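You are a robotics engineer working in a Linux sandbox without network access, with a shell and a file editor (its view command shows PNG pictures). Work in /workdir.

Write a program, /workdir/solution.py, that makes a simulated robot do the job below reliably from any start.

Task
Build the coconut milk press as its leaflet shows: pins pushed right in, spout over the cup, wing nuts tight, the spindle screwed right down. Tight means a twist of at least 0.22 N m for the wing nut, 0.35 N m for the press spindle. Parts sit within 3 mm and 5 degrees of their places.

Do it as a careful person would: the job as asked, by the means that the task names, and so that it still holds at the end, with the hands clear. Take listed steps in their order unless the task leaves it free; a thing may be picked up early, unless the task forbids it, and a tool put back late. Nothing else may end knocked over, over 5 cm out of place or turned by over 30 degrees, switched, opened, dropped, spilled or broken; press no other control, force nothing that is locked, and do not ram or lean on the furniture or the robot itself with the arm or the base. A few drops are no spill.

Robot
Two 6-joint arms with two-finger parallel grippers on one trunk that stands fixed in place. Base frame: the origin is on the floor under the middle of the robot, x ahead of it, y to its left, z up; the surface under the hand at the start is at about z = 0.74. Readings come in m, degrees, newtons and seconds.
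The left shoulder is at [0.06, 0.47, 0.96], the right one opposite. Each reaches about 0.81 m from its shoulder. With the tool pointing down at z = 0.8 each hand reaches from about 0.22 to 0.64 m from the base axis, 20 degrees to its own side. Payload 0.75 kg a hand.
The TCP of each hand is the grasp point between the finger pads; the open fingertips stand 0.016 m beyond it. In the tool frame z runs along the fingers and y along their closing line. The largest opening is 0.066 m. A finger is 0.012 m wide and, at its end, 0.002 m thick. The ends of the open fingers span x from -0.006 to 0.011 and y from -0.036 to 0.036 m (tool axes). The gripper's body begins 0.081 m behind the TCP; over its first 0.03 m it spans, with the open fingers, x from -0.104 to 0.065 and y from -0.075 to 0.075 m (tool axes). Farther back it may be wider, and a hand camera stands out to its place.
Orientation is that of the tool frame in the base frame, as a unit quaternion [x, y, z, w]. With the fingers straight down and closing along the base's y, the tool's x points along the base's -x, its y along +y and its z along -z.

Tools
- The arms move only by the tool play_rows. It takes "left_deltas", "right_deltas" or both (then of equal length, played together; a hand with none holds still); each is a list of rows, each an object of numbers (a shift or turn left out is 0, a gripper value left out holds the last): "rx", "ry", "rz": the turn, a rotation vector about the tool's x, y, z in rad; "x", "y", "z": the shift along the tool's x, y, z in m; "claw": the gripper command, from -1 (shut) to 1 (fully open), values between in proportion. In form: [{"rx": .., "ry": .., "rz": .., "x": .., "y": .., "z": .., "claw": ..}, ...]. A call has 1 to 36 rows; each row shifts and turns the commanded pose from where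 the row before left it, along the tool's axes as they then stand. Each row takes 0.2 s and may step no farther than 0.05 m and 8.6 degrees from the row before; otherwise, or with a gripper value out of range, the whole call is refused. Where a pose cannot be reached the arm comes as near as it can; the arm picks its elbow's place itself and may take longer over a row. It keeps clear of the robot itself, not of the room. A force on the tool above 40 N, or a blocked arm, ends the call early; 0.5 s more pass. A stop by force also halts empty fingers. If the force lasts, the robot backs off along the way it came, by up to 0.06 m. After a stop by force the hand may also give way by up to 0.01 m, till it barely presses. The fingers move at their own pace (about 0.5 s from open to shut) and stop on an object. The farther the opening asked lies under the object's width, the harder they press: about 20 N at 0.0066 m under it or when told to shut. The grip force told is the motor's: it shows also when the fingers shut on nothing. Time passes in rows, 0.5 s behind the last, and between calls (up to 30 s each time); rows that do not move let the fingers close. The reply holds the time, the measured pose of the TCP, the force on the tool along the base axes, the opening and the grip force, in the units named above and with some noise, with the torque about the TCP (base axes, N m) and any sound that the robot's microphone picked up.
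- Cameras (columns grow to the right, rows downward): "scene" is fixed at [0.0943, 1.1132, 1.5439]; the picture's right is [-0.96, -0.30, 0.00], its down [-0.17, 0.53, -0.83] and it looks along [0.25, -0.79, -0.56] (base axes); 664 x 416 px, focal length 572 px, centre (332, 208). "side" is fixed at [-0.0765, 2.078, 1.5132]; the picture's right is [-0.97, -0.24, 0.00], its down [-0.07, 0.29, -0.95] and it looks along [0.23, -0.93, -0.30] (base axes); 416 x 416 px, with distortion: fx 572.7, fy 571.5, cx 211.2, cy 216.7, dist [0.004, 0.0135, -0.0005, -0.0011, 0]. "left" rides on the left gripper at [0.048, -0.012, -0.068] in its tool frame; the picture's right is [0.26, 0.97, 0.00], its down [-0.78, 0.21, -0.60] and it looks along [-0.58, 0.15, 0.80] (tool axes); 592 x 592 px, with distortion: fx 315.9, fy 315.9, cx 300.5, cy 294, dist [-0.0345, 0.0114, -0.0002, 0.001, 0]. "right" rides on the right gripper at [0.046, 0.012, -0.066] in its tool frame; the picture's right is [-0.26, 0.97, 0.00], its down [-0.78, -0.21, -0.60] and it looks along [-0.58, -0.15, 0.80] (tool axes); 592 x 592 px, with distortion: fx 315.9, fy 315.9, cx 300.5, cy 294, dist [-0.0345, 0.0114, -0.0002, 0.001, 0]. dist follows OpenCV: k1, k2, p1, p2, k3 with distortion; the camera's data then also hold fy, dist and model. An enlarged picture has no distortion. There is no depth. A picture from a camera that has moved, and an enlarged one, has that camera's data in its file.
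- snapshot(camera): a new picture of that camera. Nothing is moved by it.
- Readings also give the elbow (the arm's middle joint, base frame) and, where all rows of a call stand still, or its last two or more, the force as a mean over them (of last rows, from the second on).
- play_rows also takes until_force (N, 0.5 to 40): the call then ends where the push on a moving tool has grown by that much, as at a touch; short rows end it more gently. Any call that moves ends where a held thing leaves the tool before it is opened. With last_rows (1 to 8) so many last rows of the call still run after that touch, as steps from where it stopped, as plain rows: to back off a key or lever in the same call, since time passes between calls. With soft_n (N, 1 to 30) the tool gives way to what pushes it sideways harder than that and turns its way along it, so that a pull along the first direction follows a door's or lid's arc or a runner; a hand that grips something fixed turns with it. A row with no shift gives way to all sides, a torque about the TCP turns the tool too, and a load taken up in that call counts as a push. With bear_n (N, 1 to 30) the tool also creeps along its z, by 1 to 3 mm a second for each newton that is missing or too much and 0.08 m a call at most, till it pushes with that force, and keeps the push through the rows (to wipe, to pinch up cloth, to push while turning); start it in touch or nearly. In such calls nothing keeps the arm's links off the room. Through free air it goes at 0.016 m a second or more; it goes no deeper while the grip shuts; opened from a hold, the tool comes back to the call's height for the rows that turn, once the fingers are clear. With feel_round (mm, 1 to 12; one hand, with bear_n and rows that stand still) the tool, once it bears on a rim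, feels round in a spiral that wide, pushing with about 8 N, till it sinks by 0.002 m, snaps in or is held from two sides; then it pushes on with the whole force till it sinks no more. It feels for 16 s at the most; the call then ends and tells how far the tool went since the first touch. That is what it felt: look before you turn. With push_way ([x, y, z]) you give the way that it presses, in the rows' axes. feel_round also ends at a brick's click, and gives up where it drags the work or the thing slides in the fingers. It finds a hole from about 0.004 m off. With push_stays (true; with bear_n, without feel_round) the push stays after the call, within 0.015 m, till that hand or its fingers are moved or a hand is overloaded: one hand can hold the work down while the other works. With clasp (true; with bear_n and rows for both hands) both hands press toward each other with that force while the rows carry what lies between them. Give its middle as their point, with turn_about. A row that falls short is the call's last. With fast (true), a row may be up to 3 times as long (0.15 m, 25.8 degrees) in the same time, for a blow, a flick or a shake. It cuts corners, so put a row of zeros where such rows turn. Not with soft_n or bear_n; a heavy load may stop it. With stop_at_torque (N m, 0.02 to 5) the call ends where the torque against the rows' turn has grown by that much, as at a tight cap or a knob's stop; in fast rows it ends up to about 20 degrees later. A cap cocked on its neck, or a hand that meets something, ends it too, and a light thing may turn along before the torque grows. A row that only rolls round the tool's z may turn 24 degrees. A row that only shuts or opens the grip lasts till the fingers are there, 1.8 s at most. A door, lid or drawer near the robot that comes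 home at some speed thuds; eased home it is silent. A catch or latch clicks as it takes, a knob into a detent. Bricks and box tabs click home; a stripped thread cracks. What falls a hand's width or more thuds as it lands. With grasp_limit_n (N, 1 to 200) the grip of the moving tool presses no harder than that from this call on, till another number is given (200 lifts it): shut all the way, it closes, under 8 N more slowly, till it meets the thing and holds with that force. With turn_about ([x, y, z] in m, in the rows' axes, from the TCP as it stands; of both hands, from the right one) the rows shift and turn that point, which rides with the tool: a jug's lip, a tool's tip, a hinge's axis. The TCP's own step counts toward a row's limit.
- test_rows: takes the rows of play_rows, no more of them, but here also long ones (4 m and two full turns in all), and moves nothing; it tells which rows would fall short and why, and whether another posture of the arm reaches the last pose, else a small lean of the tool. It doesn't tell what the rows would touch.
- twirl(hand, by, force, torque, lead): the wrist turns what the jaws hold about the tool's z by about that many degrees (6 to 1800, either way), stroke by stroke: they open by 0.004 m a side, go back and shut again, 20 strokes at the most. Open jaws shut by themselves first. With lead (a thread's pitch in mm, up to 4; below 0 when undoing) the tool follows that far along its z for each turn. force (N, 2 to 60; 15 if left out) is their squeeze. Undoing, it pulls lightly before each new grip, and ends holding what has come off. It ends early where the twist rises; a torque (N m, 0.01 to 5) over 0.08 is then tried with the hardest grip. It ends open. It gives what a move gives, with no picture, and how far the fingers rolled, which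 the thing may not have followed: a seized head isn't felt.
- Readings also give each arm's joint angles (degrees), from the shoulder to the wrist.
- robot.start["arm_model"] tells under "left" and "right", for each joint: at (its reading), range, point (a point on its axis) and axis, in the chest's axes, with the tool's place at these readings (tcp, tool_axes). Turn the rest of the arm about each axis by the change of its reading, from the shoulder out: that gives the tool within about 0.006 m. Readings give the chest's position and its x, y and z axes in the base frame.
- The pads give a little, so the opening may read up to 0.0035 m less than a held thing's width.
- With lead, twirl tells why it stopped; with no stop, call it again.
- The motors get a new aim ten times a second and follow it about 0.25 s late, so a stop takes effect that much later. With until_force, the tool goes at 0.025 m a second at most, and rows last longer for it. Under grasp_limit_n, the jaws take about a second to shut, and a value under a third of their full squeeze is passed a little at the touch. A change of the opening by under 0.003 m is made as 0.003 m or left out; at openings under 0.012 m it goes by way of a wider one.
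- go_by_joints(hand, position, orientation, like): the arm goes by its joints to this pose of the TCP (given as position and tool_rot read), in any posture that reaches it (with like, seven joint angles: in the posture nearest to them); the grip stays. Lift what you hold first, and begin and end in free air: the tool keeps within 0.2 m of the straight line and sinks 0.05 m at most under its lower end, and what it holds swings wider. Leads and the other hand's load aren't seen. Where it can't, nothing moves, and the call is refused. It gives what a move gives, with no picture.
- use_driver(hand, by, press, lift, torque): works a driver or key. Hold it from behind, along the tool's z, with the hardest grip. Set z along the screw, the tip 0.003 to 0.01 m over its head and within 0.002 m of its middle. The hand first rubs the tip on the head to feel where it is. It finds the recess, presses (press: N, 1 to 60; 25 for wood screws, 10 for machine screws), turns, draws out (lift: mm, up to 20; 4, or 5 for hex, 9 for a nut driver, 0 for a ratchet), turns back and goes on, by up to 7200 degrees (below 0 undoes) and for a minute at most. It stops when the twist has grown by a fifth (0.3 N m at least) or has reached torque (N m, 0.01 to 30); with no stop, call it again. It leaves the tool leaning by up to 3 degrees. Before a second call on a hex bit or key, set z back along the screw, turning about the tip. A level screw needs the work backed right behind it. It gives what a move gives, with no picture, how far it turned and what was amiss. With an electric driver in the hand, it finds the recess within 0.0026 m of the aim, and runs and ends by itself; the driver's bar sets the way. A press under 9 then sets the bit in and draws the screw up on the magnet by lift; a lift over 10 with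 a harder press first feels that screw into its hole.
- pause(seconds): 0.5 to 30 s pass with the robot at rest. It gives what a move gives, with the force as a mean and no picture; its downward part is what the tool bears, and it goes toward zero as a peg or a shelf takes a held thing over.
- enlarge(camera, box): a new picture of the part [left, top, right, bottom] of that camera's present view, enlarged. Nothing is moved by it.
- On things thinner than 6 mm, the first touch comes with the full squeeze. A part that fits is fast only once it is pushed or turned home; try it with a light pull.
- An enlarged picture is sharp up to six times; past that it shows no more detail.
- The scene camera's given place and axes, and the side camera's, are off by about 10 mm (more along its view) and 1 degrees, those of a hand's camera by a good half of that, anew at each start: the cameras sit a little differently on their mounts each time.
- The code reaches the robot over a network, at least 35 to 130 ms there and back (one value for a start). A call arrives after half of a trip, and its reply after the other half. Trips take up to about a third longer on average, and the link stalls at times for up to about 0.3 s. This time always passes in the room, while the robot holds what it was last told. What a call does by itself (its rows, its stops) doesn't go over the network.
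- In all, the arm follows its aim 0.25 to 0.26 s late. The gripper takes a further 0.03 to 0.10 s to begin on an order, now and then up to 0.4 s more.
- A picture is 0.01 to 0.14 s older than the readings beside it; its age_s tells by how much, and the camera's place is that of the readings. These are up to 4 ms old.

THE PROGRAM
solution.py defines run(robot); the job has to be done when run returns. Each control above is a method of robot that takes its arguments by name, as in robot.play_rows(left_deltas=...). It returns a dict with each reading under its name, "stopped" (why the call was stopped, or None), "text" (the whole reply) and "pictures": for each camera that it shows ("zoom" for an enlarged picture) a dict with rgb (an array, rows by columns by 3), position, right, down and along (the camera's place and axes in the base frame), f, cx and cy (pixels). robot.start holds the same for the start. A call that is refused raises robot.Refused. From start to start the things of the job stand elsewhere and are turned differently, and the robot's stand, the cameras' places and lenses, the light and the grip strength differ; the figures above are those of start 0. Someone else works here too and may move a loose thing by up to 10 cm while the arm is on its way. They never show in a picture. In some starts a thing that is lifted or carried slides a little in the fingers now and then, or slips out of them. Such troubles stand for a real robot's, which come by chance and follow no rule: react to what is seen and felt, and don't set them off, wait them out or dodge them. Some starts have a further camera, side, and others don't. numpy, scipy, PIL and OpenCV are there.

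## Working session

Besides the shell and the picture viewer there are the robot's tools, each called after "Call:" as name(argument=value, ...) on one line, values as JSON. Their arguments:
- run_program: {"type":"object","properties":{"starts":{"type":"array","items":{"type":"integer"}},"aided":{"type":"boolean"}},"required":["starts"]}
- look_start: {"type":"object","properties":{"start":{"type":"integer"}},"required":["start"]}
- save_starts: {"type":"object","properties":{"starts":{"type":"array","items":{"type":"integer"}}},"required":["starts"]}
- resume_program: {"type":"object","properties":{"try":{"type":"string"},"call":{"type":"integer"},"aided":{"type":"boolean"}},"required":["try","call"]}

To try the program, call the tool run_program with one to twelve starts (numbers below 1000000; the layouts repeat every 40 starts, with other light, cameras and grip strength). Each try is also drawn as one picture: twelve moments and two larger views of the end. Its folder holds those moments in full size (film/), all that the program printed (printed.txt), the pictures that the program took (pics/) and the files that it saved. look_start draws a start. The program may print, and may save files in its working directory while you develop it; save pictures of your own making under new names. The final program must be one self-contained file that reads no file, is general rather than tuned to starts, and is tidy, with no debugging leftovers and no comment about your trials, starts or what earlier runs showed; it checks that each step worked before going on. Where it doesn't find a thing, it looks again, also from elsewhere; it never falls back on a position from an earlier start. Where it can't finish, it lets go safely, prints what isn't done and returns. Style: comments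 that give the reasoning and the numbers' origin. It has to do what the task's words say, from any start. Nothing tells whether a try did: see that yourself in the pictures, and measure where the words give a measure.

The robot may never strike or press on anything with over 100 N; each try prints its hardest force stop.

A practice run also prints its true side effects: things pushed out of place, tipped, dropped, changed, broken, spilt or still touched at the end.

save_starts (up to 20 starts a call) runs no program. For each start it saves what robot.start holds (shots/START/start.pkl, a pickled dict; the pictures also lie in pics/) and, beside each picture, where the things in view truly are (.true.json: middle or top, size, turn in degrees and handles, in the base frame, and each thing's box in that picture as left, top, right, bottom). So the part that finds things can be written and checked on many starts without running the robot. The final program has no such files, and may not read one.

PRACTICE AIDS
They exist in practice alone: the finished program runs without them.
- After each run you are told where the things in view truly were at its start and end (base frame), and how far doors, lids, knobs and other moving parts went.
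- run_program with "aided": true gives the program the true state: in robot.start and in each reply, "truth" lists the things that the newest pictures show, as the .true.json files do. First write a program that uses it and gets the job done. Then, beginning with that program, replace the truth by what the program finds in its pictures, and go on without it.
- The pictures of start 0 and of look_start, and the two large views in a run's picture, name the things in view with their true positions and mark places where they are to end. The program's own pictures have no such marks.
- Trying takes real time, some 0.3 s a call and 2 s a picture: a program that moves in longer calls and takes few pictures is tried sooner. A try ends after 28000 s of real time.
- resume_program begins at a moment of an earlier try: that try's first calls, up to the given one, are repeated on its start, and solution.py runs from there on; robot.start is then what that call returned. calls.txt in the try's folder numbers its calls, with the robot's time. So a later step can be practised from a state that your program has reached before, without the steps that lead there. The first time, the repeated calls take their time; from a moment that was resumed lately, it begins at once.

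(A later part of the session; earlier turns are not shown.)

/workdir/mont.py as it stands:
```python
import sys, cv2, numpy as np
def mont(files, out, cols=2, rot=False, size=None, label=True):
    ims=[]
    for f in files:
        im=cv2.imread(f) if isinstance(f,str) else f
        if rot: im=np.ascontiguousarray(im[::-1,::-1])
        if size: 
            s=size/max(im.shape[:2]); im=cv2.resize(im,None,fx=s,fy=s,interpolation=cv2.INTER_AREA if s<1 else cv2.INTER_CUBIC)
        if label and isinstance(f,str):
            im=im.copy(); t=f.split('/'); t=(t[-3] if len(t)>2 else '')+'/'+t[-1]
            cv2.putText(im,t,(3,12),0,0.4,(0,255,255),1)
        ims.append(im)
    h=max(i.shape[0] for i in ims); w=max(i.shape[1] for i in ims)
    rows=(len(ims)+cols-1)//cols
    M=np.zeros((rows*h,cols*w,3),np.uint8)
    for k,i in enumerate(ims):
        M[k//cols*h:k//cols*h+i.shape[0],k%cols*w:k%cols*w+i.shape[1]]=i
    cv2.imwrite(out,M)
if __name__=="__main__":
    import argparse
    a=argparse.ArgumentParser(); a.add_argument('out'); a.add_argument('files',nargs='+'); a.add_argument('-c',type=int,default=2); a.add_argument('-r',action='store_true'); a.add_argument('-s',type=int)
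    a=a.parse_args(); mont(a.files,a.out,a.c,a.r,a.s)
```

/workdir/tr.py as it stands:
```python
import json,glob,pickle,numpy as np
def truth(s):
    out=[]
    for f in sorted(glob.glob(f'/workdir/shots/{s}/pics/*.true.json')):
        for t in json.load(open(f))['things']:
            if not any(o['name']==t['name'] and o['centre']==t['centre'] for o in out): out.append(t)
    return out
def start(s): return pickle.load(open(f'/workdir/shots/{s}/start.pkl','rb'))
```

Call:
run_program(starts=[8,9,11,12])

```text
start 8: the program ran to its end; ended at 253 s after 146 calls; force stops 1, the hardest at 43 N; side effects: none; picture: runs/033_start8/film.png
truly, at the start (base frame, m): press base middle [0.461, -0.023, 0.768], turned -88.0 degrees; white milk cup middle [0.372, 0.38, 0.767], turned 63.0 degrees; drip pan middle [0.36, 0.193, 0.763], turned -1.0 degrees; press basket middle [0.602, 0.264, 0.78], turned -103.0 degrees; press plunger middle [0.575, 0.149, 0.785], turned 9.0 degrees; press post middle [0.556, -0.221, 0.831], turned -82.0 degrees; locking pin middle [0.309, -0.224, 0.759], turned -83.0 degrees; press post middle [0.563, -0.281, 0.831], turned -82.0 degrees; locking pin middle [0.371, -0.306, 0.755], turned -82.0 degrees; press crosshead middle [0.477, -0.317, 0.761], turned -82.0 degrees; wing nut middle [0.327, -0.343, 0.756], turned 4.0 degrees; wing nut middle [0.411, -0.349, 0.756], turned -33.0 degrees; press spindle middle [0.569, -0.401, 0.76], turned 87.0 degrees; press basket board middle [0.457, 0.245, 0.744], turned -98.0 degrees; press frame board middle [0.468, -0.318, 0.765], turned -82.0 degrees
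truly, at the end (base frame, m): press base middle [0.351, -0.042, 0.768], turned -94.0 degrees; white milk cup middle [0.365, 0.397, 0.764], turned 66.0 degrees; drip pan middle [0.359, 0.194, 0.763], turned -1.0 degrees; press basket middle [0.602, 0.264, 0.78], turned -103.0 degrees; press plunger middle [0.575, 0.149, 0.785], turned 9.0 degrees; press post middle [0.556, -0.221, 0.831], turned -82.0 degrees; locking pin middle [0.309, -0.224, 0.759], turned -83.0 degrees; press post middle [0.563, -0.281, 0.831], turned -82.0 degrees; locking pin middle [0.371, -0.306, 0.755], turned -82.0 degrees; press crosshead middle [0.477, -0.317, 0.761], turned -82.0 degrees; wing nut middle [0.327, -0.343, 0.756], turned 4.0 degrees; wing nut middle [0.411, -0.349, 0.756], turned -33.0 degrees; press spindle middle [0.569, -0.401, 0.76], turned 87.0 degrees; press frame board middle [0.468, -0.318, 0.765], turned -82.0 degrees; press basket board middle [0.457, 0.245, 0.744], turned -98.0 degrees
Trouble: the cup isn't where it was seen.
Trouble: the cup isn't where it was seen.
Trouble: the left arm stopped: stopped in row 3 (left hand): the force on the tool passed its limit at 43 N (the readings are from after the stop); the commanded pose is now the measured one.
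Trouble: the cup isn't where it was seen.
Giving up: no hold takes the cup to its place.
Not done: cup, left post, right post, left pin, right pin, pan, basket, plunger, crosshead, left nut, right nut, spindle.
== cpu 39 s, mem 399 MB, robot 252.7 s, wall 262

start 9: the program ran to its end; ended at 347 s after 218 calls; force stops 0; side effects: none; picture: runs/033_start9/film.png
truly, at the start (base frame, m): press base middle [0.501, 0.004, 0.768], turned -94.0 degrees; white milk cup middle [0.426, 0.454, 0.765], turned -171.0 degrees; drip pan middle [0.388, 0.283, 0.763], turned 70.0 degrees; press basket middle [0.61, 0.434, 0.778], turned 92.0 degrees; press plunger middle [0.612, 0.221, 0.785], turned -148.0 degrees; press post middle [0.584, -0.201, 0.831], turned -93.0 degrees; locking pin middle [0.31, -0.183, 0.747], turned 179.0 degrees; press post middle [0.581, -0.261, 0.831], turned -93.0 degrees; locking pin middle [0.351, -0.275, 0.755], turned -2.0 degrees; press crosshead middle [0.49, -0.281, 0.761], turned -93.0 degrees; wing nut middle [0.367, -0.436, 0.748], turned -142.0 degrees; wing nut middle [0.409, -0.315, 0.756], turned 137.0 degrees; press spindle middle [0.6, -0.366, 0.76], turned -16.0 degrees; press frame board middle [0.48, -0.28, 0.765], turned -93.0 degrees; press basket board middle [0.467, 0.317, 0.744], turned -91.0 degrees
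truly, at the end (base frame, m): press base middle [0.35, 0.047, 0.768], turned -94.0 degrees; white milk cup middle [0.426, 0.454, 0.765], turned -171.0 degrees; drip pan middle [0.388, 0.283, 0.763], turned 70.0 degrees; press basket middle [0.61, 0.434, 0.778], turned 92.0 degrees; press plunger middle [0.612, 0.221, 0.785], turned -148.0 degrees; press post middle [0.584, -0.201, 0.831], turned -93.0 degrees; locking pin middle [0.31, -0.183, 0.747], turned 179.0 degrees; press post middle [0.581, -0.261, 0.831], turned -93.0 degrees; locking pin middle [0.351, -0.275, 0.755], turned -2.0 degrees; press crosshead middle [0.49, -0.281, 0.761], turned -93.0 degrees; wing nut middle [0.367, -0.436, 0.748], turned -142.0 degrees; wing nut middle [0.409, -0.315, 0.756], turned 137.0 degrees; press spindle middle [0.6, -0.366, 0.76], turned -16.0 degrees; press basket board middle [0.467, 0.317, 0.744], turned -91.0 degrees; press frame board middle [0.48, -0.28, 0.765], turned -93.0 degrees
Trouble: the base isn't where it was seen.
Trouble: the cup isn't where it was seen.
Giving up: no hold takes the cup to its place.
Not done: cup, left post, right post, left pin, right pin, pan, basket, plunger, crosshead, left nut, right nut, spindle.
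== cpu 29 s, mem 247 MB, robot 346.6 s, wall 340

start 11: the program ran to its end; ended at 206 s after 120 calls; force stops 0; side effects: none; picture: runs/033_start11/film.png
truly, at the start (base frame, m): press base middle [0.484, 0.048, 0.768], turned -89.0 degrees; white milk cup middle [0.318, 0.457, 0.766], turned 32.0 degrees; drip pan middle [0.435, 0.389, 0.763], turned 176.0 degrees; press basket middle [0.573, 0.426, 0.78], turned -23.0 degrees; press plunger middle [0.527, 0.22, 0.785], turned -4.0 degrees; press post middle [0.591, -0.163, 0.831], turned -91.0 degrees; locking pin middle [0.327, -0.161, 0.747], turned 25.0 degrees; press post middle [0.589, -0.223, 0.831], turned -91.0 degrees; locking pin middle [0.337, -0.25, 0.751], turned -133.0 degrees; press crosshead middle [0.499, -0.246, 0.761], turned -91.0 degrees; wing nut middle [0.363, -0.378, 0.749], turned -81.0 degrees; wing nut middle [0.394, -0.439, 0.748], turned 126.0 degrees; press spindle middle [0.579, -0.378, 0.755], turned -13.0 degrees; press frame board middle [0.489, -0.245, 0.765], turned -91.0 degrees; press basket board middle [0.47, 0.325, 0.744], turned -90.0 degrees
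truly, at the end (base frame, m): press base middle [0.348, 0.048, 0.768], turned -92.0 degrees; white milk cup middle [0.318, 0.457, 0.766], turned 32.0 degrees; drip pan middle [0.435, 0.389, 0.763], turned 176.0 degrees; press basket middle [0.573, 0.426, 0.78], turned -23.0 degrees; press plunger middle [0.527, 0.22, 0.785], turned -4.0 degrees; press post middle [0.591, -0.163, 0.831], turned -91.0 degrees; locking pin middle [0.327, -0.161, 0.747], turned 25.0 degrees; press post middle [0.589, -0.223, 0.831], turned -91.0 degrees; locking pin middle [0.337, -0.25, 0.751], turned -133.0 degrees; press crosshead middle [0.499, -0.246, 0.761], turned -91.0 degrees; wing nut middle [0.363, -0.378, 0.749], turned -81.0 degrees; wing nut middle [0.394, -0.439, 0.748], turned 126.0 degrees; press spindle middle [0.579, -0.378, 0.755], turned -13.0 degrees; press basket board middle [0.47, 0.325, 0.744], turned -90.0 degrees; press frame board middle [0.489, -0.245, 0.765], turned -91.0 degrees
Trouble: the cup isn't where it was seen.
Giving up: no hold takes the cup to its place.
Not done: cup, left post, right post, left pin, right pin, pan, basket, plunger, crosshead, left nut, right nut, spindle.
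== cpu 29 s, mem 494 MB, robot 205.6 s, wall 210

start 12: the program ran to its end; ended at 166 s after 86 calls; force stops 0; side effects: none; picture: runs/033_start12/film.png
truly, at the start (base frame, m): press base middle [0.459, 0.008, 0.768], turned -84.0 degrees; white milk cup middle [0.719, 0.342, 0.759], turned 37.0 degrees; drip pan middle [0.342, 0.248, 0.763], turned -32.0 degrees; press basket middle [0.514, 0.371, 0.78], turned -18.0 degrees; press plunger middle [0.509, 0.216, 0.785], turned -73.0 degrees; press post middle [0.568, -0.162, 0.831], turned -87.0 degrees; locking pin middle [0.344, -0.187, 0.755], turned 170.0 degrees; press post middle [0.572, -0.222, 0.831], turned -87.0 degrees; locking pin middle [0.327, -0.284, 0.755], turned 66.0 degrees; press crosshead middle [0.484, -0.253, 0.761], turned -87.0 degrees; wing nut middle [0.318, -0.425, 0.748], turned 180.0 degrees; wing nut middle [0.4, -0.394, 0.749], turned 81.0 degrees; press spindle middle [0.612, -0.37, 0.76], turned -143.0 degrees; press basket board middle [0.48, 0.305, 0.744], turned -106.0 degrees; press frame board middle [0.474, -0.253, 0.765], turned -87.0 degrees
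truly, at the end (base frame, m): press base middle [0.459, 0.008, 0.768], turned -84.0 degrees; white milk cup middle [0.719, 0.342, 0.759], turned 37.0 degrees; drip pan middle [0.342, 0.248, 0.763], turned -33.0 degrees; press basket middle [0.514, 0.371, 0.78], turned -18.0 degrees; press plunger middle [0.509, 0.215, 0.785], turned -73.0 degrees; press post middle [0.568, -0.162, 0.831], turned -87.0 degrees; locking pin middle [0.344, -0.187, 0.755], turned 170.0 degrees; press post middle [0.572, -0.222, 0.831], turned -87.0 degrees; locking pin middle [0.327, -0.284, 0.755], turned 66.0 degrees; press crosshead middle [0.484, -0.253, 0.761], turned -87.0 degrees; wing nut middle [0.318, -0.425, 0.748], turned 180.0 degrees; wing nut middle [0.4, -0.394, 0.749], turned 81.0 degrees; press spindle middle [0.612, -0.37, 0.76], turned -143.0 degrees; press basket board middle [0.48, 0.305, 0.744], turned -106.0 degrees; press frame board middle [0.474, -0.253, 0.765], turned -87.0 degrees
Trouble: the pan isn't where it was seen.
Trouble: the pan isn't where it was seen.
Trouble: the pan isn't where it was seen.
Trouble: the pan isn't where it was seen.
Trouble: the cup isn't where it was seen.
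Trouble: the fingers don't get round the cup.
Trouble: the cup isn't where it was seen.
Giving up: no hold takes the cup to its place.
Not done: cup, left post, right post, left pin, right pin, pan, basket, plunger, crosshead, left nut, right nut, spindle.
== cpu 42 s, mem 245 MB, robot 165.9 s, wall 182
```

```bash
cd /workdir/runs; for s in 8 11; do echo "=== $s"; grep -v '^$\|^!! $' 033_start$s/log.txt | cut -c1-220; done
```

```text
=== 8
## survey
first 0.7870656086908766
left score 0.73 [-2.34 -4.49  0.5  -0.62  0.17 -0.26]
right score 0.85 [ 5.86 -9.33 -8.81 -3.22 -3.03  7.35]
left score 0.73 [ 0.45 -0.42  0.66  0.02  0.08  0.05]
right score 0.81 [ 1.92 -1.94 -0.83 -0.01 -0.24 -0.17]
left score 0.73 [ 0.73 -1.21  0.29 -0.48 -0.31  0.17]
right score 0.73 [-0.14 -1.02 -0.08 -0.16 -0.21 -0.12]
left score 0.74 [-0.58 -0.16  0.27 -0.26 -0.14 -0.13]
right score 0.73 [-0.28 -0.37 -0.55 -0.17 -0.02 -0.11]
leaflet 0.3s [(0.81, [825, 5, 872]), (0.81, [825, 5, 872]), (0.81, [825, 5, 872]), (0.81, [825, 5, 872])]
frame board 1.8s [(0.43, [424, 226, 765]), (0.39, [388, 567, 765]), (0.32, [714, 612, 765]), (0.29, [292, 292, 765])]
frame board 1.5s [(0.75, [469, -314, 765]), (0.75, [469, -314, 765]), (0.47, [313, -335, 765]), (0.39, [447, -343, 765])]
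basket board 0.5s [(0.71, [406, 566, 744]), (0.71, [406, 566, 744]), (0.71, [406, 566, 744]), (0.69, [454, 248, 744])]
basket board 0.6s [(0.31, [1011, -821, 744]), (0.26, [774, -664, 744]), (0.19, [762, -610, 744])]
  close basket board 0.71
pan 1.6s [(0.72, [343, 209, 755]), (0.66, [354, 196, 755]), (0.34, [651, 238, 758]), (0.31, [635, 244, 756])]
pan 1.7s [(0.31, [675, -610, 757]), (0.3, [682, -604, 758]), (0.3, [662, -612, 758]), (0.27, [551, -331, 765])]
  close pan 0.82
crosshead 0.0s [(0.44, [478, 111, 770])]
crosshead 0.1s [(0.85, [478, -313, 760]), (0.54, [457, -104, 768])]
post 0.0s []
post 0.1s [(0.71, [555, -216, 829])]
  close post 0.73
basket 0.2s [(0.7, [599, 267, 773]), (0.7, [599, 267, 773]), (0.7, [599, 267, 773]), (0.28, [700, 168, 774])]
basket 0.2s [(0.37, [220, -597, 775]), (0.37, [917, -765, 775]), (0.34, [220, -522, 774]), (0.31, [629, -583, 773])]
  close basket 0.41
plunger 0.2s [(0.82, [574, 150, 777]), (0.82, [574, 150, 777]), (0.82, [574, 150, 777]), (0.32, [356, 392, 779])]
cup 0.2s [(0.77, [368, 384, 760]), (0.77, [368, 384, 760]), (0.73, [369, 385, 762]), (0.44, [556, 269, 760])]
spindle 1.0s [(0.4, [557, 401, 755]), (0.4, [574, 399, 756]), (0.37, [327, 396, 753]), (0.29, [632, 120, 753])]
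spindle 1.2s [(0.63, [569, -397, 758]), (0.44, [906, -768, 754]), (0.43, [220, -638, 752]), (0.43, [908, -767, 753])]
  close spindle 0.95
pin 0.2s [(0.28, [252, 296, 747]), (0.25, [615, 704, 747]), (0.23, [799, 598, 747]), (0.19, [781, 670, 746])]
pin 0.4s [(0.61, [1053, -832, 745]), (0.5, [909, -829, 747]), (0.46, [562, -806, 747]), (0.34, [253, -311, 748])]
  close pin 0.61
  close pin 0.5
  close pin 0.29
wing nut 1.0s [(0.68, [215, 330, 749]), (0.29, [793, 678, 754]), (0.28, [620, 685, 750]), (0.28, [228, 327, 752])]
wing nut 1.5s [(0.66, [327, -339, 756]), (0.57, [412, -345, 756]), (0.57, [412, -345, 757]), (0.51, [558, -824, 755])]
  close wing nut 0.15
  close wing nut 0.79
  close wing nut 0.79
post 0.0s []
post 0.0s []
post 0.0s []
post 0.0s []
post 0.0s []
post 0.1s [(0.89, [563, -276, 829]), (0.62, [553, -217, 828])]
basket 0.2s [(0.28, [496, 394, 778]), (0.24, [366, 396, 777]), (0.23, [496, 407, 776]), (0.22, [367, 395, 777])]
basket 0.2s [(0.73, [599, 268, 773]), (0.28, [840, 568, 776]), (0.28, [813, 394, 778]), (0.27, [813, 395, 779])]
pin 0.3s [(0.3, [250, 316, 747]), (0.23, [231, 414, 748]), (0.2, [202, 468, 748]), (0.18, [231, 393, 747])]
pin 0.1s [(0.22, [791, 603, 747])]
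pin 0.0s []
pin 0.1s [(0.35, [252, 326, 747])]
pin 0.1s [(0.66, [371, -304, 755]), (0.17, [305, -221, 755]), (0.13, [257, -9, 747])]
pin 0.0s []
pin 0.0s []
pin 0.3s [(0.55, [373, -302, 755]), (0.41, [310, -217, 750]), (0.27, [233, -486, 747]), (0.14, [268, -594, 748])]
  close pin 0.77
== checkpoint survey call 67 t 117
## tow
tow 30.398600127169164 ('right', array([-0.04, -0.02,  0.05]), array([ 0.38, -0.04]), np.float64(0.9790087272567778), [])
   v32 hover 0.76 [ 1.52  1.54  1.59  0.07 -0.14  0.07]
   width 21.8 of 21.5 [ 0.01  0.06  2.16 -0.08 -0.01  0.04]
   behind [-31.79  19.96  -0.  ] [15.1  5.5 -3.2] 0.002033499870161659
   behind [-14.08  13.93  -0.  ] [12.6 -1.3 -0.6] 0.002825442122875388
   behind [-5.82  7.83 -0.  ] [  5.4 -15.4   0.8] 0.0034622220844298113
   behind [-2.1   2.42 -0.  ] [  5.  -18.1  -0.8] 0.0031672868223939776
right score 0.74 [ 1.22 -7.23 -0.22 -0.03 -0.11  2.29]
left score 0.71 [-0.93 -0.28  0.11 -0.01  0.05  0.18]
right score 0.65 [ 0.8   0.03 -1.43 -0.08 -0.15 -0.08]
tow 1.2163612885097546 ('right', array([ 0.04, -0.02,  0.05]), array([ 0.38, -0.04]), np.float64(0.7589298668680403), [])
   v36 hover 0.77 [ 0.57  0.38  0.55 -0.22  0.18 -0.04]
   width 21.5 of 21.5 [-0.19 -0.75  0.8   0.03  0.11 -0.29]
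   behind [-0.48 14.94 -0.  ] [ -9.2 -15.1   2.2] 0.0007190806208440259
   behind [-5.04  7.71 -0.  ] [-11.8 -21.7   1.7] 0.000642672135493072
   behind [-6.1   5.65 -0.  ] [-10.8 -22.6   2. ] 0.0006925418557244267
   behind [-7.3   1.61 -0.  ] [ -3.4 -15.2   1.4] 0.0008013736888377032
   behind [-7.15  1.67 -0.  ] [10.6 -1.2 -1.8] 0.0007791643117379676
   behind [-7.02  1.9  -0.  ] [12.8 -0.3 -4.3] 0.0008763805090864496
right score 0.77 [-1.24 -2.56 -0.51 -0.22 -0.41 -1.67]
left score 0.73 [-0.18  0.   -0.21  0.12 -0.03 -0.09]
right score 0.72 [ 0.58  0.21 -0.15  0.   -0.13  0.02]
tow 1.163496722529811 None
== checkpoint tow call 117 t 196
## cup
cup plan 0.01 ('left', array([ 0.,  0., 26.]), 9, 10) 0.0s
   v40 hover 0.12 [ 1.46 -0.35 -1.77 -1.39  1.47 -0.01]
Trouble: the cup isn't where it was seen.
cup 0.9s [(0.91, [236, 277, 766]), (0.89, [236, 279, 766]), (0.87, [237, 484, 766]), (0.87, [237, 482, 765])]
cup plan 1.96 ('left', array([ 0.,  0., 26.]), 31, 60) 0.2s
   v42 hover 0.20 [ 2.86  6.16  1.04 -0.05  1.66  2.91]
Trouble: the cup isn't where it was seen.
cup 0.5s [(0.7, [334, 323, 767]), (0.69, [294, 311, 768]), (0.68, [301, 358, 768]), (0.68, [328, 279, 767])]
  close cup 0.1
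  close cup 0.6
cup plan 3.45 ('left', array([ 0.,  0., 26.]), 60, 60) 0.2s
   detour 0.96 ('left', array([0.31, 0.32, 0.74]), array([0., 0., 1.])) 5.1s
   v46 hover 0.71 [2.   3.72 1.3  0.35 2.13 0.13]
Trouble: the left arm stopped: stopped in row 3 (left hand): the force on the tool passed its limit at 43 N (the readings are from after the stop); the commanded pose is now the measured one.
cup plan 3.72 ('left', array([ 0.,  0., 26.]), 62, 60) 0.2s
   detour 1.22 ('left', array([0.31, 0.32, 0.74]), array([0., 0., 1.])) 5.2s
   v47 hover 0.06 [4.19 5.37 1.19 0.38 1.97 0.22]
Trouble: the cup isn't where it was seen.
cup 0.7s [(0.78, [364, 403, 765]), (0.75, [236, 181, 766]), (0.73, [362, 399, 764]), (0.72, [236, 361, 765])]
cup plan inf None 0.0s
   detour inf None 1.5s
Giving up: no hold takes the cup to its place.
Not done: cup, left post, right post, left pin, right pin, pan, basket, plunger, crosshead, left nut, right nut, spindle.
== cpu 39 s, mem 399 MB, robot 252.7 s, wall 262
== checkpoint end call 146 t 262
=== 11
## survey
first 0.7474317053591134
left score 0.70 [ 0.55  0.9  -0.09  0.04 -0.18  0.  ]
right score 0.84 [ 5.89 -6.49 -7.83 -2.31 -0.35 -0.68]
left score 0.71 [ 1.55 -2.46  1.32 -0.24 -0.29  0.19]
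right score 0.83 [ 1.21 -0.7   0.28  0.06 -0.1  -0.12]
left score 0.78 [ 0.85  0.9   0.72 -0.04 -0.18  0.1 ]
right score 0.74 [ 1.47  0.41  1.43  0.15 -0.16 -0.04]
left score 0.67 [ 1.37 -0.35 -3.39  0.01 -0.26  0.18]
right score 0.71 [ 0.04  0.   -0.14 -0.09 -0.   -0.01]
leaflet 0.3s [(0.62, [784, 22, 872]), (0.62, [784, 22, 872]), (0.61, [808, 233, 872]), (0.6, [808, 232, 872])]
  close leaflet 0.62
frame board 1.0s [(0.47, [474, 323, 765]), (0.46, [473, 323, 765]), (0.29, [449, 339, 765])]
frame board 1.3s [(0.81, [491, -247, 765]), (0.81, [491, -247, 765]), (0.35, [467, -206, 765]), (0.25, [614, -213, 765])]
basket board 0.4s [(0.74, [474, 323, 744]), (0.74, [474, 323, 744]), (0.74, [474, 323, 744])]
pan 1.0s [(0.85, [437, 387, 762]), (0.85, [437, 387, 762]), (0.85, [437, 387, 762]), (0.39, [621, 445, 765])]
crosshead 0.0s [(0.25, [440, 104, 764])]
crosshead 0.0s [(0.86, [500, -247, 760])]
post 0.0s []
post 0.1s [(0.76, [590, -164, 829]), (0.72, [589, -224, 829])]
basket 0.3s [(0.65, [575, 424, 782]), (0.65, [574, 424, 782]), (0.36, [502, 65, 786])]
basket 0.3s [(0.41, [222, -584, 777]), (0.41, [222, -582, 777]), (0.32, [654, -209, 785]), (0.3, [224, -469, 780])]
  close basket 0.59
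plunger 0.4s [(0.8, [530, 218, 785]), (0.8, [530, 218, 785]), (0.8, [530, 218, 785])]
cup 0.4s [(0.38, [525, 127, 774]), (0.38, [526, 127, 773]), (0.37, [423, 175, 761]), (0.37, [423, 174, 761])]
cup 0.3s [(0.39, [542, -726, 761]), (0.34, [581, -305, 769]), (0.34, [581, -305, 769]), (0.33, [581, -305, 769])]
spindle 0.7s [(0.36, [220, 62, 751]), (0.35, [394, 158, 758]), (0.34, [566, 157, 762]), (0.3, [363, 237, 764])]
spindle 1.1s [(0.62, [579, -377, 756]), (0.52, [220, -590, 758]), (0.52, [220, -590, 758]), (0.3, [400, -398, 761])]
  close spindle 0.77
pin 0.1s [(0.16, [229, 347, 746]), (0.16, [229, 347, 747]), (0.14, [260, 278, 747]), (0.14, [201, 296, 748])]
pin 0.2s [(0.66, [328, -162, 748]), (0.66, [339, -251, 751]), (0.34, [237, -388, 748]), (0.34, [386, -441, 748])]
  close pin 0.82
  close pin 0.81
wing nut 0.7s [(0.33, [236, 347, 754]), (0.3, [203, 310, 748]), (0.3, [236, 355, 754]), (0.26, [223, 307, 749])]
wing nut 0.9s [(0.61, [363, -378, 749]), (0.58, [394, -440, 748]), (0.5, [394, -436, 749]), (0.44, [394, -441, 748])]
  close wing nut 0.74
  close wing nut 0.78
cup 0.2s [(0.69, [318, 455, 766]), (0.69, [318, 456, 765]), (0.65, [319, 456, 766]), (0.25, [240, 298, 761])]
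cup 0.2s [(0.28, [567, 424, 768]), (0.27, [568, 424, 769]), (0.25, [574, 419, 771]), (0.25, [511, 412, 768])]
cup 0.2s [(0.41, [519, 45, 774]), (0.39, [519, 45, 773]), (0.39, [520, 45, 772]), (0.3, [434, 176, 761])]
cup 0.2s [(0.58, [414, 62, 771]), (0.57, [414, 62, 770]), (0.57, [414, 62, 770]), (0.33, [238, -13, 760])]
cup 0.2s [(0.58, [418, 20, 774]), (0.58, [418, 19, 771]), (0.23, [246, -268, 761])]
cup 0.2s [(0.26, [478, -39, 773]), (0.24, [574, -301, 768]), (0.23, [573, -299, 769]), (0.19, [562, -307, 769])]
cup 0.3s [(0.25, [541, -391, 765]), (0.23, [574, -315, 769])]
cup 0.2s [(0.21, [243, -435, 760]), (0.2, [241, -558, 759]), (0.19, [283, -228, 761]), (0.18, [529, -387, 765])]
  close cup 0.52
  close cup 0.18
cup 0.9s [(0.78, [247, 443, 768]), (0.75, [320, 456, 767]), (0.73, [287, 508, 767]), (0.72, [304, 233, 766])]
== checkpoint survey call 64 t 107
## tow
tow 42.841853509437705 ('left', array([-0.04,  0.  ,  0.05]), array([0.38, 0.05]), np.float64(1.2283498335764103), [])
   v31 hover 0.76 [ 0.15  0.94 -0.17  0.19 -0.05 -0.02]
   width 20.5 of 21.5 [-0.59 -0.46  0.75  0.01  0.1   0.12]
   behind [-37.45 -25.74  -0.  ] [17.9 -1.9 -7.5] 0.003205560995244272
left score 0.16 [30.31 14.45  3.68 -1.11  1.6  -1.28]
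right score 0.68 [47.82 35.79 -1.58  0.03  0.04  3.85]
right score 0.69 [ 0.52 -0.74  0.72 -0.09 -0.05  0.04]
left score 0.75 [ 1.56 -0.17  0.52  0.07 -0.05 -0.03]
tow 6.298394676343333 ('left', array([0.04, 0.  , 0.05]), array([0.38, 0.04]), np.float64(0.7210092788881939), [])
   v36 hover 0.77 [0.22 0.37 0.1  0.05 0.03 0.07]
   width 20.3 of 21.5 [ 0.63 -0.68  2.71 -0.19 -0.15 -0.3 ]
   behind [-17.26 -18.39  -0.  ] [ -2.6   9.9 -12. ] 0.003323256180861933
   behind [-13.07 -14.91  -0.  ] [-1.  17.2 -1.2] 0.0024699220121706666
   behind [-13.01 -14.39  -0.  ] [-3.8 22.8  1. ] 0.0026459444644598706
   behind [-4.26  2.12 -0.  ] [ 0.1 18.3 -2.1] 0.0020756579560240462
left score 0.71 [ 0.28  2.49 -0.58 -0.08 -0.07  0.05]
right score 0.69 [ 1.12  1.04 -1.14  0.13 -0.24 -0.17]
left score 0.64 [ 2.05 -0.73 -0.56 -0.01 -0.44  0.13]
tow 0.9696377728301364 None
== checkpoint tow call 110 t 180
## cup
cup plan inf None 0.2s
   detour 0.44 ('left', array([0.25, 0.31, 0.74]), array([0., 0., 1.])) 5.9s
   v40 hover 0.10 [28.46  2.17  0.21 -0.83  0.73 -6.17]
Trouble: the cup isn't where it was seen.
cup 0.5s [(0.8, [401, 465, 766]), (0.76, [374, 465, 767]), (0.73, [317, 461, 772]), (0.73, [317, 461, 772])]
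cup plan inf None 0.2s
   detour inf None 1.3s
Giving up: no hold takes the cup to its place.
Not done: cup, left post, right post, left pin, right pin, pan, basket, plunger, crosshead, left nut, right nut, spindle.
== cpu 29 s, mem 494 MB, robot 205.6 s, wall 210
== checkpoint end call 120 t 210
```

```bash
cd /workdir; ls runs/033_start8/ov runs/033_start9/ov runs/033_start12/ov | tr '\n' ' '; for s in 9 12; do echo "=== $s"; grep -v '^$\|^!! $' runs/033_start$s/log.txt | grep -A100 'checkpoint survey' | cut -c1-200; done; python mont.py v/n1.png runs/033_start8/ov/040.jpg runs/033_start8/ov/042.jpg runs/033_start8/ov/046.jpg runs/033_start11/ov/040.jpg runs/033_start12/ov/0[23]*.jpg -c 4 -s 400
```

```text
runs/033_start12/ov: 022.jpg 024.jpg 026.jpg 028.jpg 029.jpg 031.jpg 032.jpg  runs/033_start8/ov: 032.jpg 036.jpg 040.jpg 042.jpg 046.jpg 047.jpg  runs/033_start9/ov: 023.jpg 030.jpg 037.jpg 044.jpg 051.jpg 056.jpg 060.jpg 064.jpg === 9
== checkpoint survey call 48 t 87
## tow
tow 60.85797131119788 ('left', array([0.  , 0.08, 0.03]), array([0.39, 0.04]), np.float64(11.445571136326317), [])
   v23 hover 0.73 [-0.41  0.28 -0.08 -0.1   0.06  0.07]
   width 36.4 of 36.3 [-0.8   0.21  0.04 -0.03 -0.19 -0.06]
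left score 0.08 [-16.8    4.83   1.69   0.15  -1.04  -6.69]
right score 0.33 [-67.1  -29.55  -0.09   0.4   -0.21   9.89]
first 0.7128809377285256
right score 0.80 [ 0.29 -0.82 -0.37  0.05 -0.09  0.  ]
left score 0.78 [ 2.3   0.59  1.23 -0.11 -0.22 -0.08]
tow 61.206059561483094 ('left', array([0.  , 0.08, 0.03]), array([0.39, 0.04]), np.float64(11.486151991863395), [])
   v30 hover 0.71 [-0.93  0.51 -0.01 -0.1   0.01  0.12]
   width 36.4 of 36.3 [-0.14  0.67  0.96 -0.24  0.01 -0.42]
left score 0.08 [24.38 -2.1   4.18 -0.63 -1.48  1.24]
right score 0.32 [-62.33 -32.26  -0.37  -0.01  -0.57  17.44]
first 0.7046618408675259
right score 0.78 [ 0.92 -1.01  0.19  0.01 -0.14 -0.03]
left score 0.74 [ 0.3  -0.85  0.54 -0.1  -0.41 -0.15]
tow 60.40693268338251 ('left', array([0.  , 0.08, 0.03]), array([0.39, 0.04]), np.float64(11.38483711506175), [])
   v37 hover 0.73 [ 0.16  0.63  0.36 -0.12 -0.    0.16]
   width 36.4 of 36.3 [-0.34  1.62  0.3   0.12  0.14  0.1 ]
left score 0.12 [10.19  2.89 -0.46 -0.54 -0.62  7.94]
right score 0.17 [ 1.36 64.57 -2.99  0.59  0.67  7.18]
first 0.6847576421461895
right score 0.76 [ 0.34 -0.07  0.02 -0.04 -0.05 -0.04]
left score 0.67 [ 1.57  0.65 -0.32 -0.12 -0.23  0.13]
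tow 60.77219953758399 ('left', array([0.  , 0.08, 0.03]), array([0.39, 0.04]), np.float64(11.51284538695029), [])
   v44 hover 0.72 [-0.27  0.89  0.1  -0.11  0.07  0.04]
   width 36.4 of 36.3 [-0.17  0.84  0.43  0.01 -0.18 -0.36]
left score 0.11 [ 6.36  7.26  0.46 -0.41  0.53  0.68]
right score 0.28 [-67.7  -28.87  -0.14   0.3   -0.21   7.33]
first 0.661936114893571
right score 0.66 [ 0.35 -0.46  0.15  0.   -0.08 -0.12]
left score 0.74 [ 0.38  0.34  0.4   0.04 -0.34  0.01]
tow 60.92742868640242 ('left', array([0.  , 0.08, 0.03]), array([0.4 , 0.02]), np.float64(10.896561408201915), [])
   v51 hover 0.10 [ 2.7  -0.71 -0.67 -0.4   0.55 -0.19]
Trouble: the base isn't where it was seen.
left score 0.15 [-11.08 -19.58   2.28  -0.27   0.85   0.2 ]
right score 0.67 [-83.16  26.6   -0.73   0.07   0.26   1.18]
right score 0.71 [-0.01 -0.3  -0.21  0.12  0.13 -0.09]
left score 0.64 [-0.37 -0.34  1.16  0.12 -0.06 -0.01]
tow 11.812483323909118 ('left', array([-0.04, -0.02,  0.05]), array([0.38, 0.05]), np.float64(0.41185751538833043), [])
   v56 hover 0.77 [-0.15 -0.32 -0.87  0.19 -0.29  0.09]
   width 21.6 of 21.5 [-0.16 -0.6   2.18 -0.13  0.02  0.14]
   behind [-19.28 -10.7   -0.  ] [ 14.2 -10.7  -4.1] 0.0008329673303186791
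   behind [-12.87 -10.97  -0.  ] [13.1 -2.3 -2.5] 0.0012374421125147528
   behind [-4.96 -7.21 -0.  ] [ 3.9 13.9 -4.3] 0.0017135111502862843
   behind [-3.25 -5.59 -0.  ] [ 1.2 18.9 -0.5] 0.0019089196830776034
   behind [ 0.47 -1.42 -0.  ] [ 0.5 20.2 -0.1] 0.002120729941058719
left score 0.79 [-1.45 -3.14  1.29 -0.16 -0.13  9.73]
right score 0.74 [ 0.89 -1.48  0.1  -0.2  -0.07 -0.01]
left score 0.69 [ 0.23 -0.82 -0.23 -0.15 -0.25 -0.01]
tow 0.9398417612478425 ('left', array([0.04, 0.  , 0.05]), array([0.38, 0.04]), np.float64(0.4130993153940631), [])
   v60 hover 0.76 [ 0.26  0.06  0.02  0.12 -0.19  0.1 ]
   width 20.2 of 21.5 [ 0.42 -1.07  3.   -0.08 -0.19 -0.46]
   behind [ -0.33 -14.5   -0.  ] [-12.4  17.   -0.5] 0.00021790250919506704
   behind [-4.   -7.84 -0.  ] [-14.   22.4   0.9] 0.00031451917522939965
   behind [-5.35 -4.16 -0.  ] [-13.   23.4  -0.2] 0.00040333180998586293
   behind [-5.96 -0.57 -0.  ] [-3.5 14.6 -8.9] 0.00048597468009492495
left score 0.75 [-0.22 -0.08 -0.27  0.   -0.32  0.82]
right score 0.71 [ 0.22 -0.19 -0.46  0.08 -0.19 -0.06]
left score 0.70 [ 1.98 -0.25  0.49 -0.16  0.04 -0.09]
tow 0.7606214706173484 None
== checkpoint tow call 211 t 321
## cup
cup plan 0.03 ('left', array([ 0.,  0., 26.]), 6, 10) 0.0s
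   v64 hover 0.36 [-2.65  1.21 -1.3  -0.78  0.34 -0.08]
Trouble: the cup isn't where it was seen.
cup 0.8s [(0.75, [427, 456, 774]), (0.75, [427, 456, 774]), (0.73, [338, 414, 773]), (0.7, [426, 450, 766])]
cup plan inf None 0.0s
   detour inf None 1.5s
Giving up: no hold takes the cup to its place.
Not done: cup, left post, right post, left pin, right pin, pan, basket, plunger, crosshead, left nut, right nut, spindle.
== cpu 29 s, mem 247 MB, robot 346.6 s, wall 340
== checkpoint end call 218 t 340
=== 12
== checkpoint survey call 48 t 83
## tow
tow 31.316999180364025 ('right', array([ 0.  , -0.08,  0.03]), array([0.38, 0.11]), np.float64(0.18104609608692754), ['pan'])
   v22 hover 0.45 [ 1.51 -5.59  0.13  2.78  0.34 -0.95]
Trouble: the pan isn't where it was seen.
pan 6.7s [(0.77, [339, 247, 758]), (0.67, [245, 207, 806]), (0.66, [244, 207, 802]), (0.66, [245, 208, 810])]
tow 31.316999180364025 ('right', array([ 0.  , -0.08,  0.03]), array([0.38, 0.11]), np.float64(0.18104609608692754), ['pan'])
   v24 hover 0.43 [ 1.18 -2.9  -2.17  0.65  0.23  0.09]
Trouble: the pan isn't where it was seen.
pan 7.3s [(0.83, [339, 247, 759]), (0.83, [339, 247, 759]), (0.71, [357, 251, 759]), (0.7, [238, 177, 806])]
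tow 31.316999180364025 ('right', array([ 0.  , -0.08,  0.03]), array([0.38, 0.11]), np.float64(0.18104609608692754), ['pan'])
   v26 hover 0.41 [ 1.48 -4.82 -4.52  1.45  2.08  0.05]
Trouble: the pan isn't where it was seen.
pan 6.7s [(0.76, [339, 247, 758]), (0.66, [245, 201, 806]), (0.65, [245, 199, 802]), (0.65, [245, 201, 810])]
tow 31.316999180364025 ('right', array([ 0.  , -0.08,  0.03]), array([0.38, 0.11]), np.float64(0.18104609608692754), ['pan'])
   v28 hover 0.44 [ 1.41 -3.04 -2.77  0.17  0.04  0.14]
Trouble: the pan isn't where it was seen.
## cup
cup plan 0.29 ('left', array([ 0.,  0., 26.]), 38, 40) 0.0s
   v29 hover 0.49 [ 5.2   0.71 -0.62 -0.09 -2.25 -0.01]
Trouble: the cup isn't where it was seen.
cup 0.8s [(0.78, [617, 379, 767]), (0.75, [715, 344, 761]), (0.75, [715, 344, 761]), (0.75, [715, 344, 761])]
cup plan 0.53 ('left', array([ 0.,  0., 26.]), 38, 60) 0.1s
   v31 hover 0.51 [-2.47  2.74  0.52 -5.89  1.52 -1.4 ]
Trouble: the fingers don't get round the cup.
cup plan 0.62 ('left', array([ 0.,  0., 26.]), 44, 60) 0.1s
   v32 hover 0.41 [-0.19  0.17  0.93 -3.08  1.08  0.76]
Trouble: the cup isn't where it was seen.
cup 0.8s [(0.77, [715, 343, 764]), (0.75, [715, 343, 761]), (0.75, [715, 343, 761]), (0.73, [715, 343, 764])]
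cup plan inf None 0.0s
   detour inf None 1.6s
Giving up: no hold takes the cup to its place.
Not done: cup, left post, right post, left pin, right pin, pan, basket, plunger, crosshead, left nut, right nut, spindle.
== cpu 42 s, mem 245 MB, robot 165.9 s, wall 182
== checkpoint end call 86 t 182
```

View /workdir/v/n1.png

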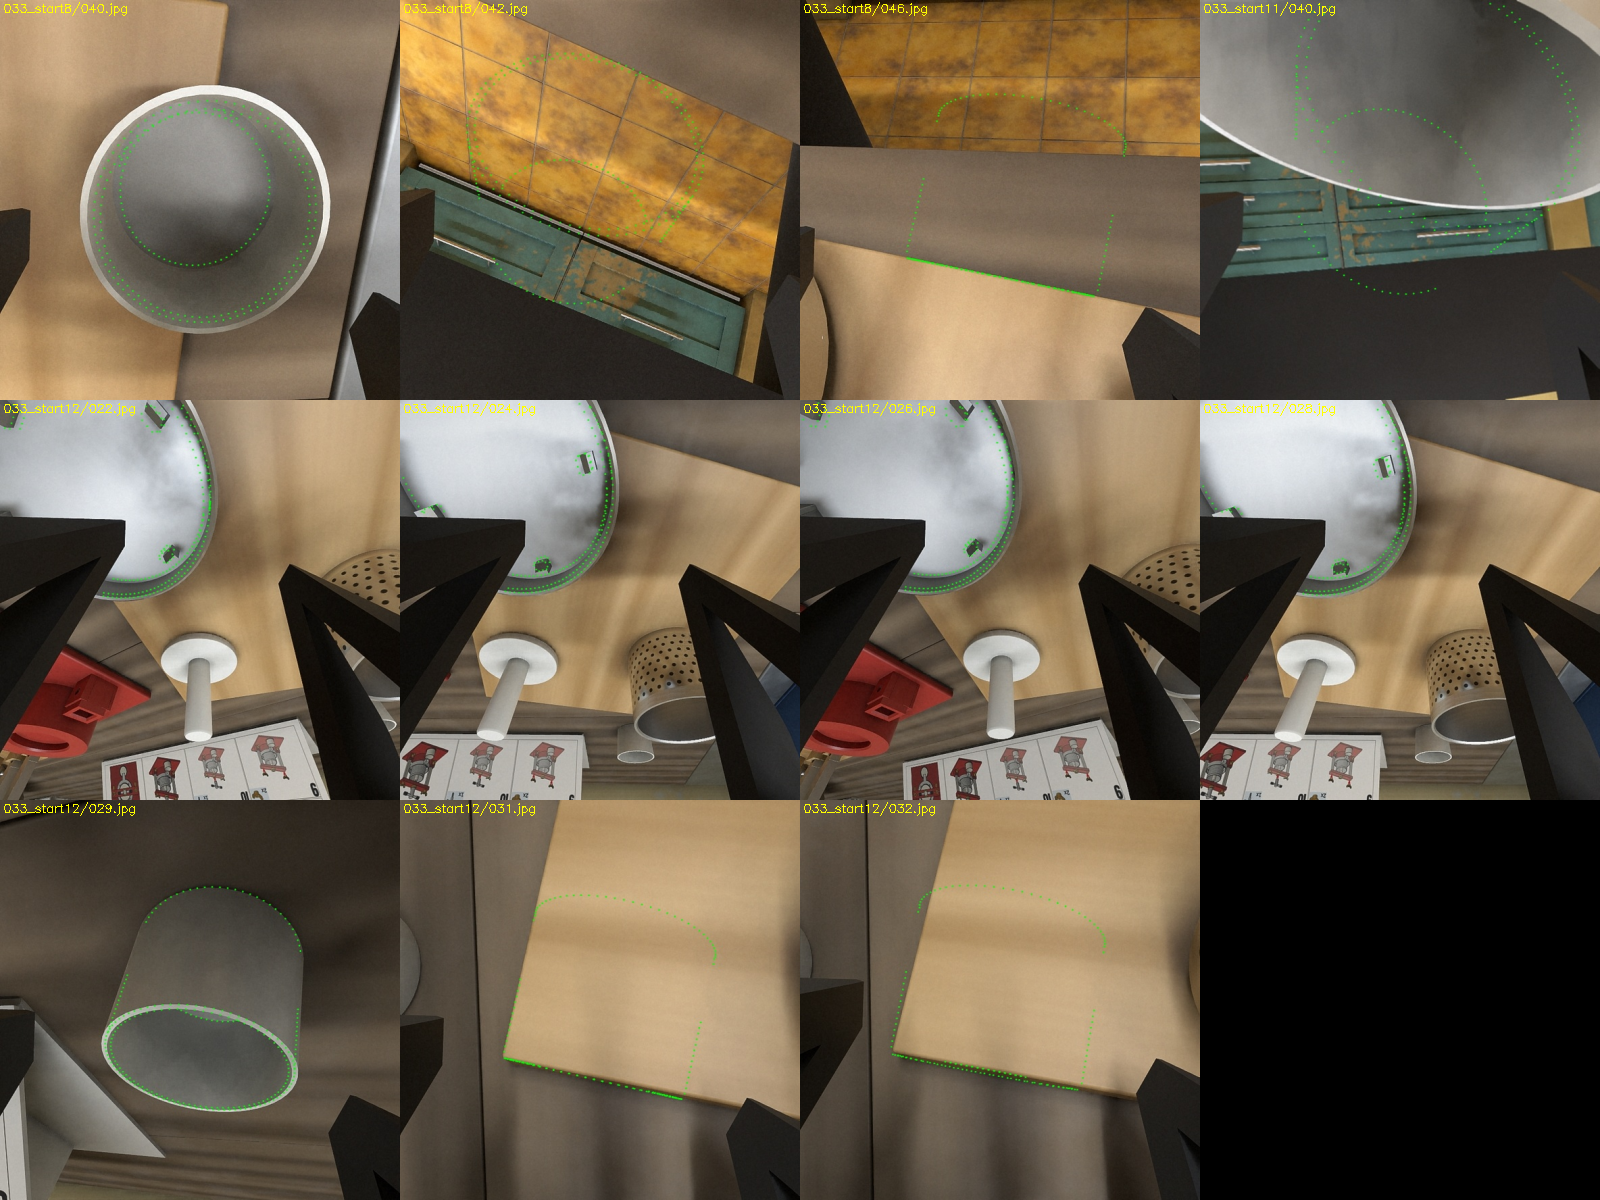

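```bash
cd /workdir; python - <<'E'
from tr import *
import collections
d=collections.defaultdict(list)
for s in range(40):
    for t in truth(s): d[t['name']].append((s,tuple(t['size']),t.get('tilt')))
for k,v in d.items():
    c=collections.Counter(x[1] for x in v); print(k,dict(c) if len(c)<6 else (len(c),np.min([x[1] for x in v],0),np.max([x[1] for x in v],0)), 'tilts',collections.Counter(x[2] for x in v).most_common(8))
print(truth(8)[1])
E
grep -v '^$\|^!! $' runs/033_start12/log.txt | head -45 | cut -c1-200
```

```text
press base {(0.204, 0.196, 0.056): 40} tilts [(0, 40)]
white milk cup {(0.054, 0.054, 0.038): 40} tilts [(0, 29), (17, 5), (18, 2), (12, 1), (16, 1), (14, 1), (15, 1)]
drip pan {(0.12, 0.146, 0.03): 40} tilts [(0, 39), (9, 1)]
press basket {(0.085, 0.085, 0.065): 40} tilts [(0, 22), (7, 6), (6, 4), (8, 4), (9, 3), (10, 1)]
press plunger {(0.078, 0.078, 0.074): 40} tilts [(0, 32), (11, 6), (12, 2)]
press post {(0.016, 0.016, 0.166): 80} tilts [(0, 80)]
locking pin {(0.014, 0.051, 0.014): 80} tilts [(0, 67), (135, 3), (90, 2), (7, 2), (30, 1), (8, 1), (22, 1), (32, 1)]
press crosshead {(0.192, 0.034, 0.026): 40} tilts [(0, 40)]
wing nut {(0.042, 0.017, 0.023): 80} tilts [(90, 67), (0, 4), (103, 2), (122, 1), (68, 1), (46, 1), (136, 1), (134, 1)]
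press spindle {(0.11, 0.024, 0.086): 40} tilts [(90, 24), (89, 5), (94, 2), (0, 2), (95, 2), (79, 1), (80, 1), (105, 1)]
press frame board {(0.25, 0.3, 0.05): 40} tilts [(0, 40)]
press basket board {(0.25, 0.3, 0.008): 38} tilts [(0, 38)]
press leaflet {(0.42, 0.193, 0.265): 5} tilts [(0, 5)]
stirrer pan {(0.207, 0.269, 0.072): 2} tilts [(0, 2)]
{'name': 'white milk cup', 'centre': [0.372, 0.38, 0.767], 'size': [0.054, 0.054, 0.038], 'yaw': 63.0, 'tilt': 0, 'foot_top_z': [0.748, 0.786], 'box': [594, 224, 606, 259]}
## survey
first 0.764346562936167
left score 0.75 [-4.09 -6.73  1.13 -0.97  0.17 -0.45]
right score 0.83 [ 9.24 -4.7  -6.99 -1.91 -0.51  0.47]
left score 0.76 [ 1.01  0.17  0.64  0.1  -0.05  0.14]
right score 0.81 [ 1.29  0.72  0.57  0.34 -0.17 -0.11]
left score 0.74 [-0.45 -1.36 -0.67 -0.11 -0.    0.09]
right score 0.78 [ 1.23  0.03  0.5   0.16 -0.25 -0.13]
left score 0.77 [ 0.02 -0.04  0.9  -0.2  -0.24 -0.09]
right score 0.74 [-0.14 -0.41 -0.57 -0.03 -0.09 -0.14]
leaflet 0.3s [(0.69, [813, 44, 872]), (0.68, [813, 44, 872]), (0.61, [811, 45, 872]), (0.49, [816, 254, 872])]
  close leaflet 0.69
frame board 1.8s [(0.42, [477, 305, 765]), (0.42, [477, 305, 765]), (0.29, [318, 364, 765]), (0.24, [441, 275, 765])]
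frame board 1.4s [(0.79, [473, -253, 765]), (0.79, [473, -253, 765]), (0.44, [316, -263, 765]), (0.36, [381, -259, 765])]
basket board 0.9s [(0.75, [409, 613, 744]), (0.66, [477, 305, 744]), (0.66, [477, 305, 744])]
pan 2.6s [(0.77, [339, 248, 758]), (0.77, [339, 248, 758]), (0.67, [357, 252, 758]), (0.38, [880, 413, 759])]
crosshead 0.1s [(0.09, [504, 124, 770])]
crosshead 0.3s [(0.88, [482, -252, 760]), (0.22, [438, -112, 755])]
post 0.0s []
post 0.1s [(0.67, [566, -162, 829]), (0.66, [569, -221, 830])]
  close post 0.76
  close post 0.79
basket 0.2s [(0.67, [512, 371, 774]), (0.66, [515, 373, 773]), (0.41, [509, 217, 775]), (0.23, [464, 232, 777])]
basket 0.2s [(0.39, [221, -577, 778]), (0.39, [220, -580, 776]), (0.31, [400, -87, 787]), (0.28, [221, -469, 779])]
  close basket 0.58
plunger 0.2s [(0.81, [508, 214, 778]), (0.81, [508, 214, 778]), (0.81, [508, 214, 778]), (0.36, [936, 685, 781])]
cup 0.2s [(0.81, [712, 342, 760]), (0.81, [712, 342, 760]), (0.77, [711, 342, 758]), (0.3, [701, 129, 760])]
spindle 0.9s [(0.51, [979, 440, 753]), (0.48, [897, 441, 754]), (0.48, [859, 441, 754]), (0.47, [897, 441, 754])]
spindle 1.0s [(0.65, [610, -369, 762]), (0.65, [607, -373, 763]), (0.51, [218, -587, 759]), (0.51, [218, -588, 759])]
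  close spindle 0.76
pin 0.2s [(0.29, [254, 343, 747]), (0.26, [805, 605, 746]), (0.26, [619, 757, 747]), (0.21, [798, 571, 749])]
pin 0.2s [(0.79, [343, -187, 755]), (0.6, [326, -282, 756]), (0.36, [386, -374, 756]), (0.3, [315, -416, 748])]
  close pin 0.77
wing nut 0.8s [(0.43, [624, 739, 750]), (0.32, [628, 744, 750]), (0.32, [808, 584, 749]), (0.24, [245, 403, 748])]
wing nut 0.8s [(0.65, [316, -425, 748]), (0.64, [317, -425, 748]), (0.61, [316, -425, 751]), (0.61, [398, -393, 748])]
  close wing nut 0.79
  close wing nut 0.79
== checkpoint survey call 48 t 83
## tow
tow 31.316999180364025 ('right', array([ 0.  , -0.08,  0.03]), array([0.38, 0.11]), np.float64(0.18104609608692754), ['pan'])
   v22 hover 0.45 [ 1.51 -5.59  0.13  2.78  0.34 -0.95]
Trouble: the pan isn't where it was seen.
pan 6.7s [(0.77, [339, 247, 758]), (0.67, [245, 207, 806]), (0.66, [244, 207, 802]), (0.66, [245, 208, 810])]
tow 31.316999180364025 ('right', array([ 0.  , -0.08,  0.03]), array([0.38, 0.11]), np.float64(0.18104609608692754), ['pan'])
   v24 hover 0.43 [ 1.18 -2.9  -2.17  0.65  0.23  0.09]
```

```bash
cd /workdir; ls runs/033_start9; sed -n 52,66p runs/033_start9/calls.txt | cut -c1-330; grep -il stop runs/033_start*/calls.txt; grep -i 'stop\|block' runs/033_start*/calls.txt | cut -c1-300 | head -20; python - <<'E'
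from tr import *
r=[]
for s in range(40):
    T={t['name']:t for t in truth(s)}
    if 'press basket board' in T: r.append(T['press base']['centre'][:2]+T['press basket board']['centre'][:2]+[T['press basket board']['yaw']]+T['press frame board']['centre'][:2]+[T['press frame board']['yaw']])
r=np.array(r); print(r.min(0),r.max(0),sep='\n')
E
```

```text
calls.txt
ck_end.pkl
ck_survey.pkl
ck_tow.pkl
data.pkl
film
film.png
log.txt
ov
pics
printed.txt
solution.py
vw
52 93.8 s play_rows
53 94.9 s play_rows
54 96.3 s play_rows
55 97.5 s play_rows
56 98.5 s play_rows
57 99.3 s play_rows
58 100.1 s play_rows
59 101.1 s play_rows
60 102.7 s play_rows
61 104.7 s play_rows
62 104.8 s enlarge
63 109.1 s play_rows
64 109.2 s enlarge
65 111.5 s play_rows
66 111.6 s enlarge
[ 4.06e-01 -5.20e-02  3.91e-01  2.25e-01 -1.06e+02  4.17e-01 -3.53e-01
 -1.05e+02]
[  0.54    0.154   0.529   0.434 -83.      0.521  -0.145 -82.   ]
```

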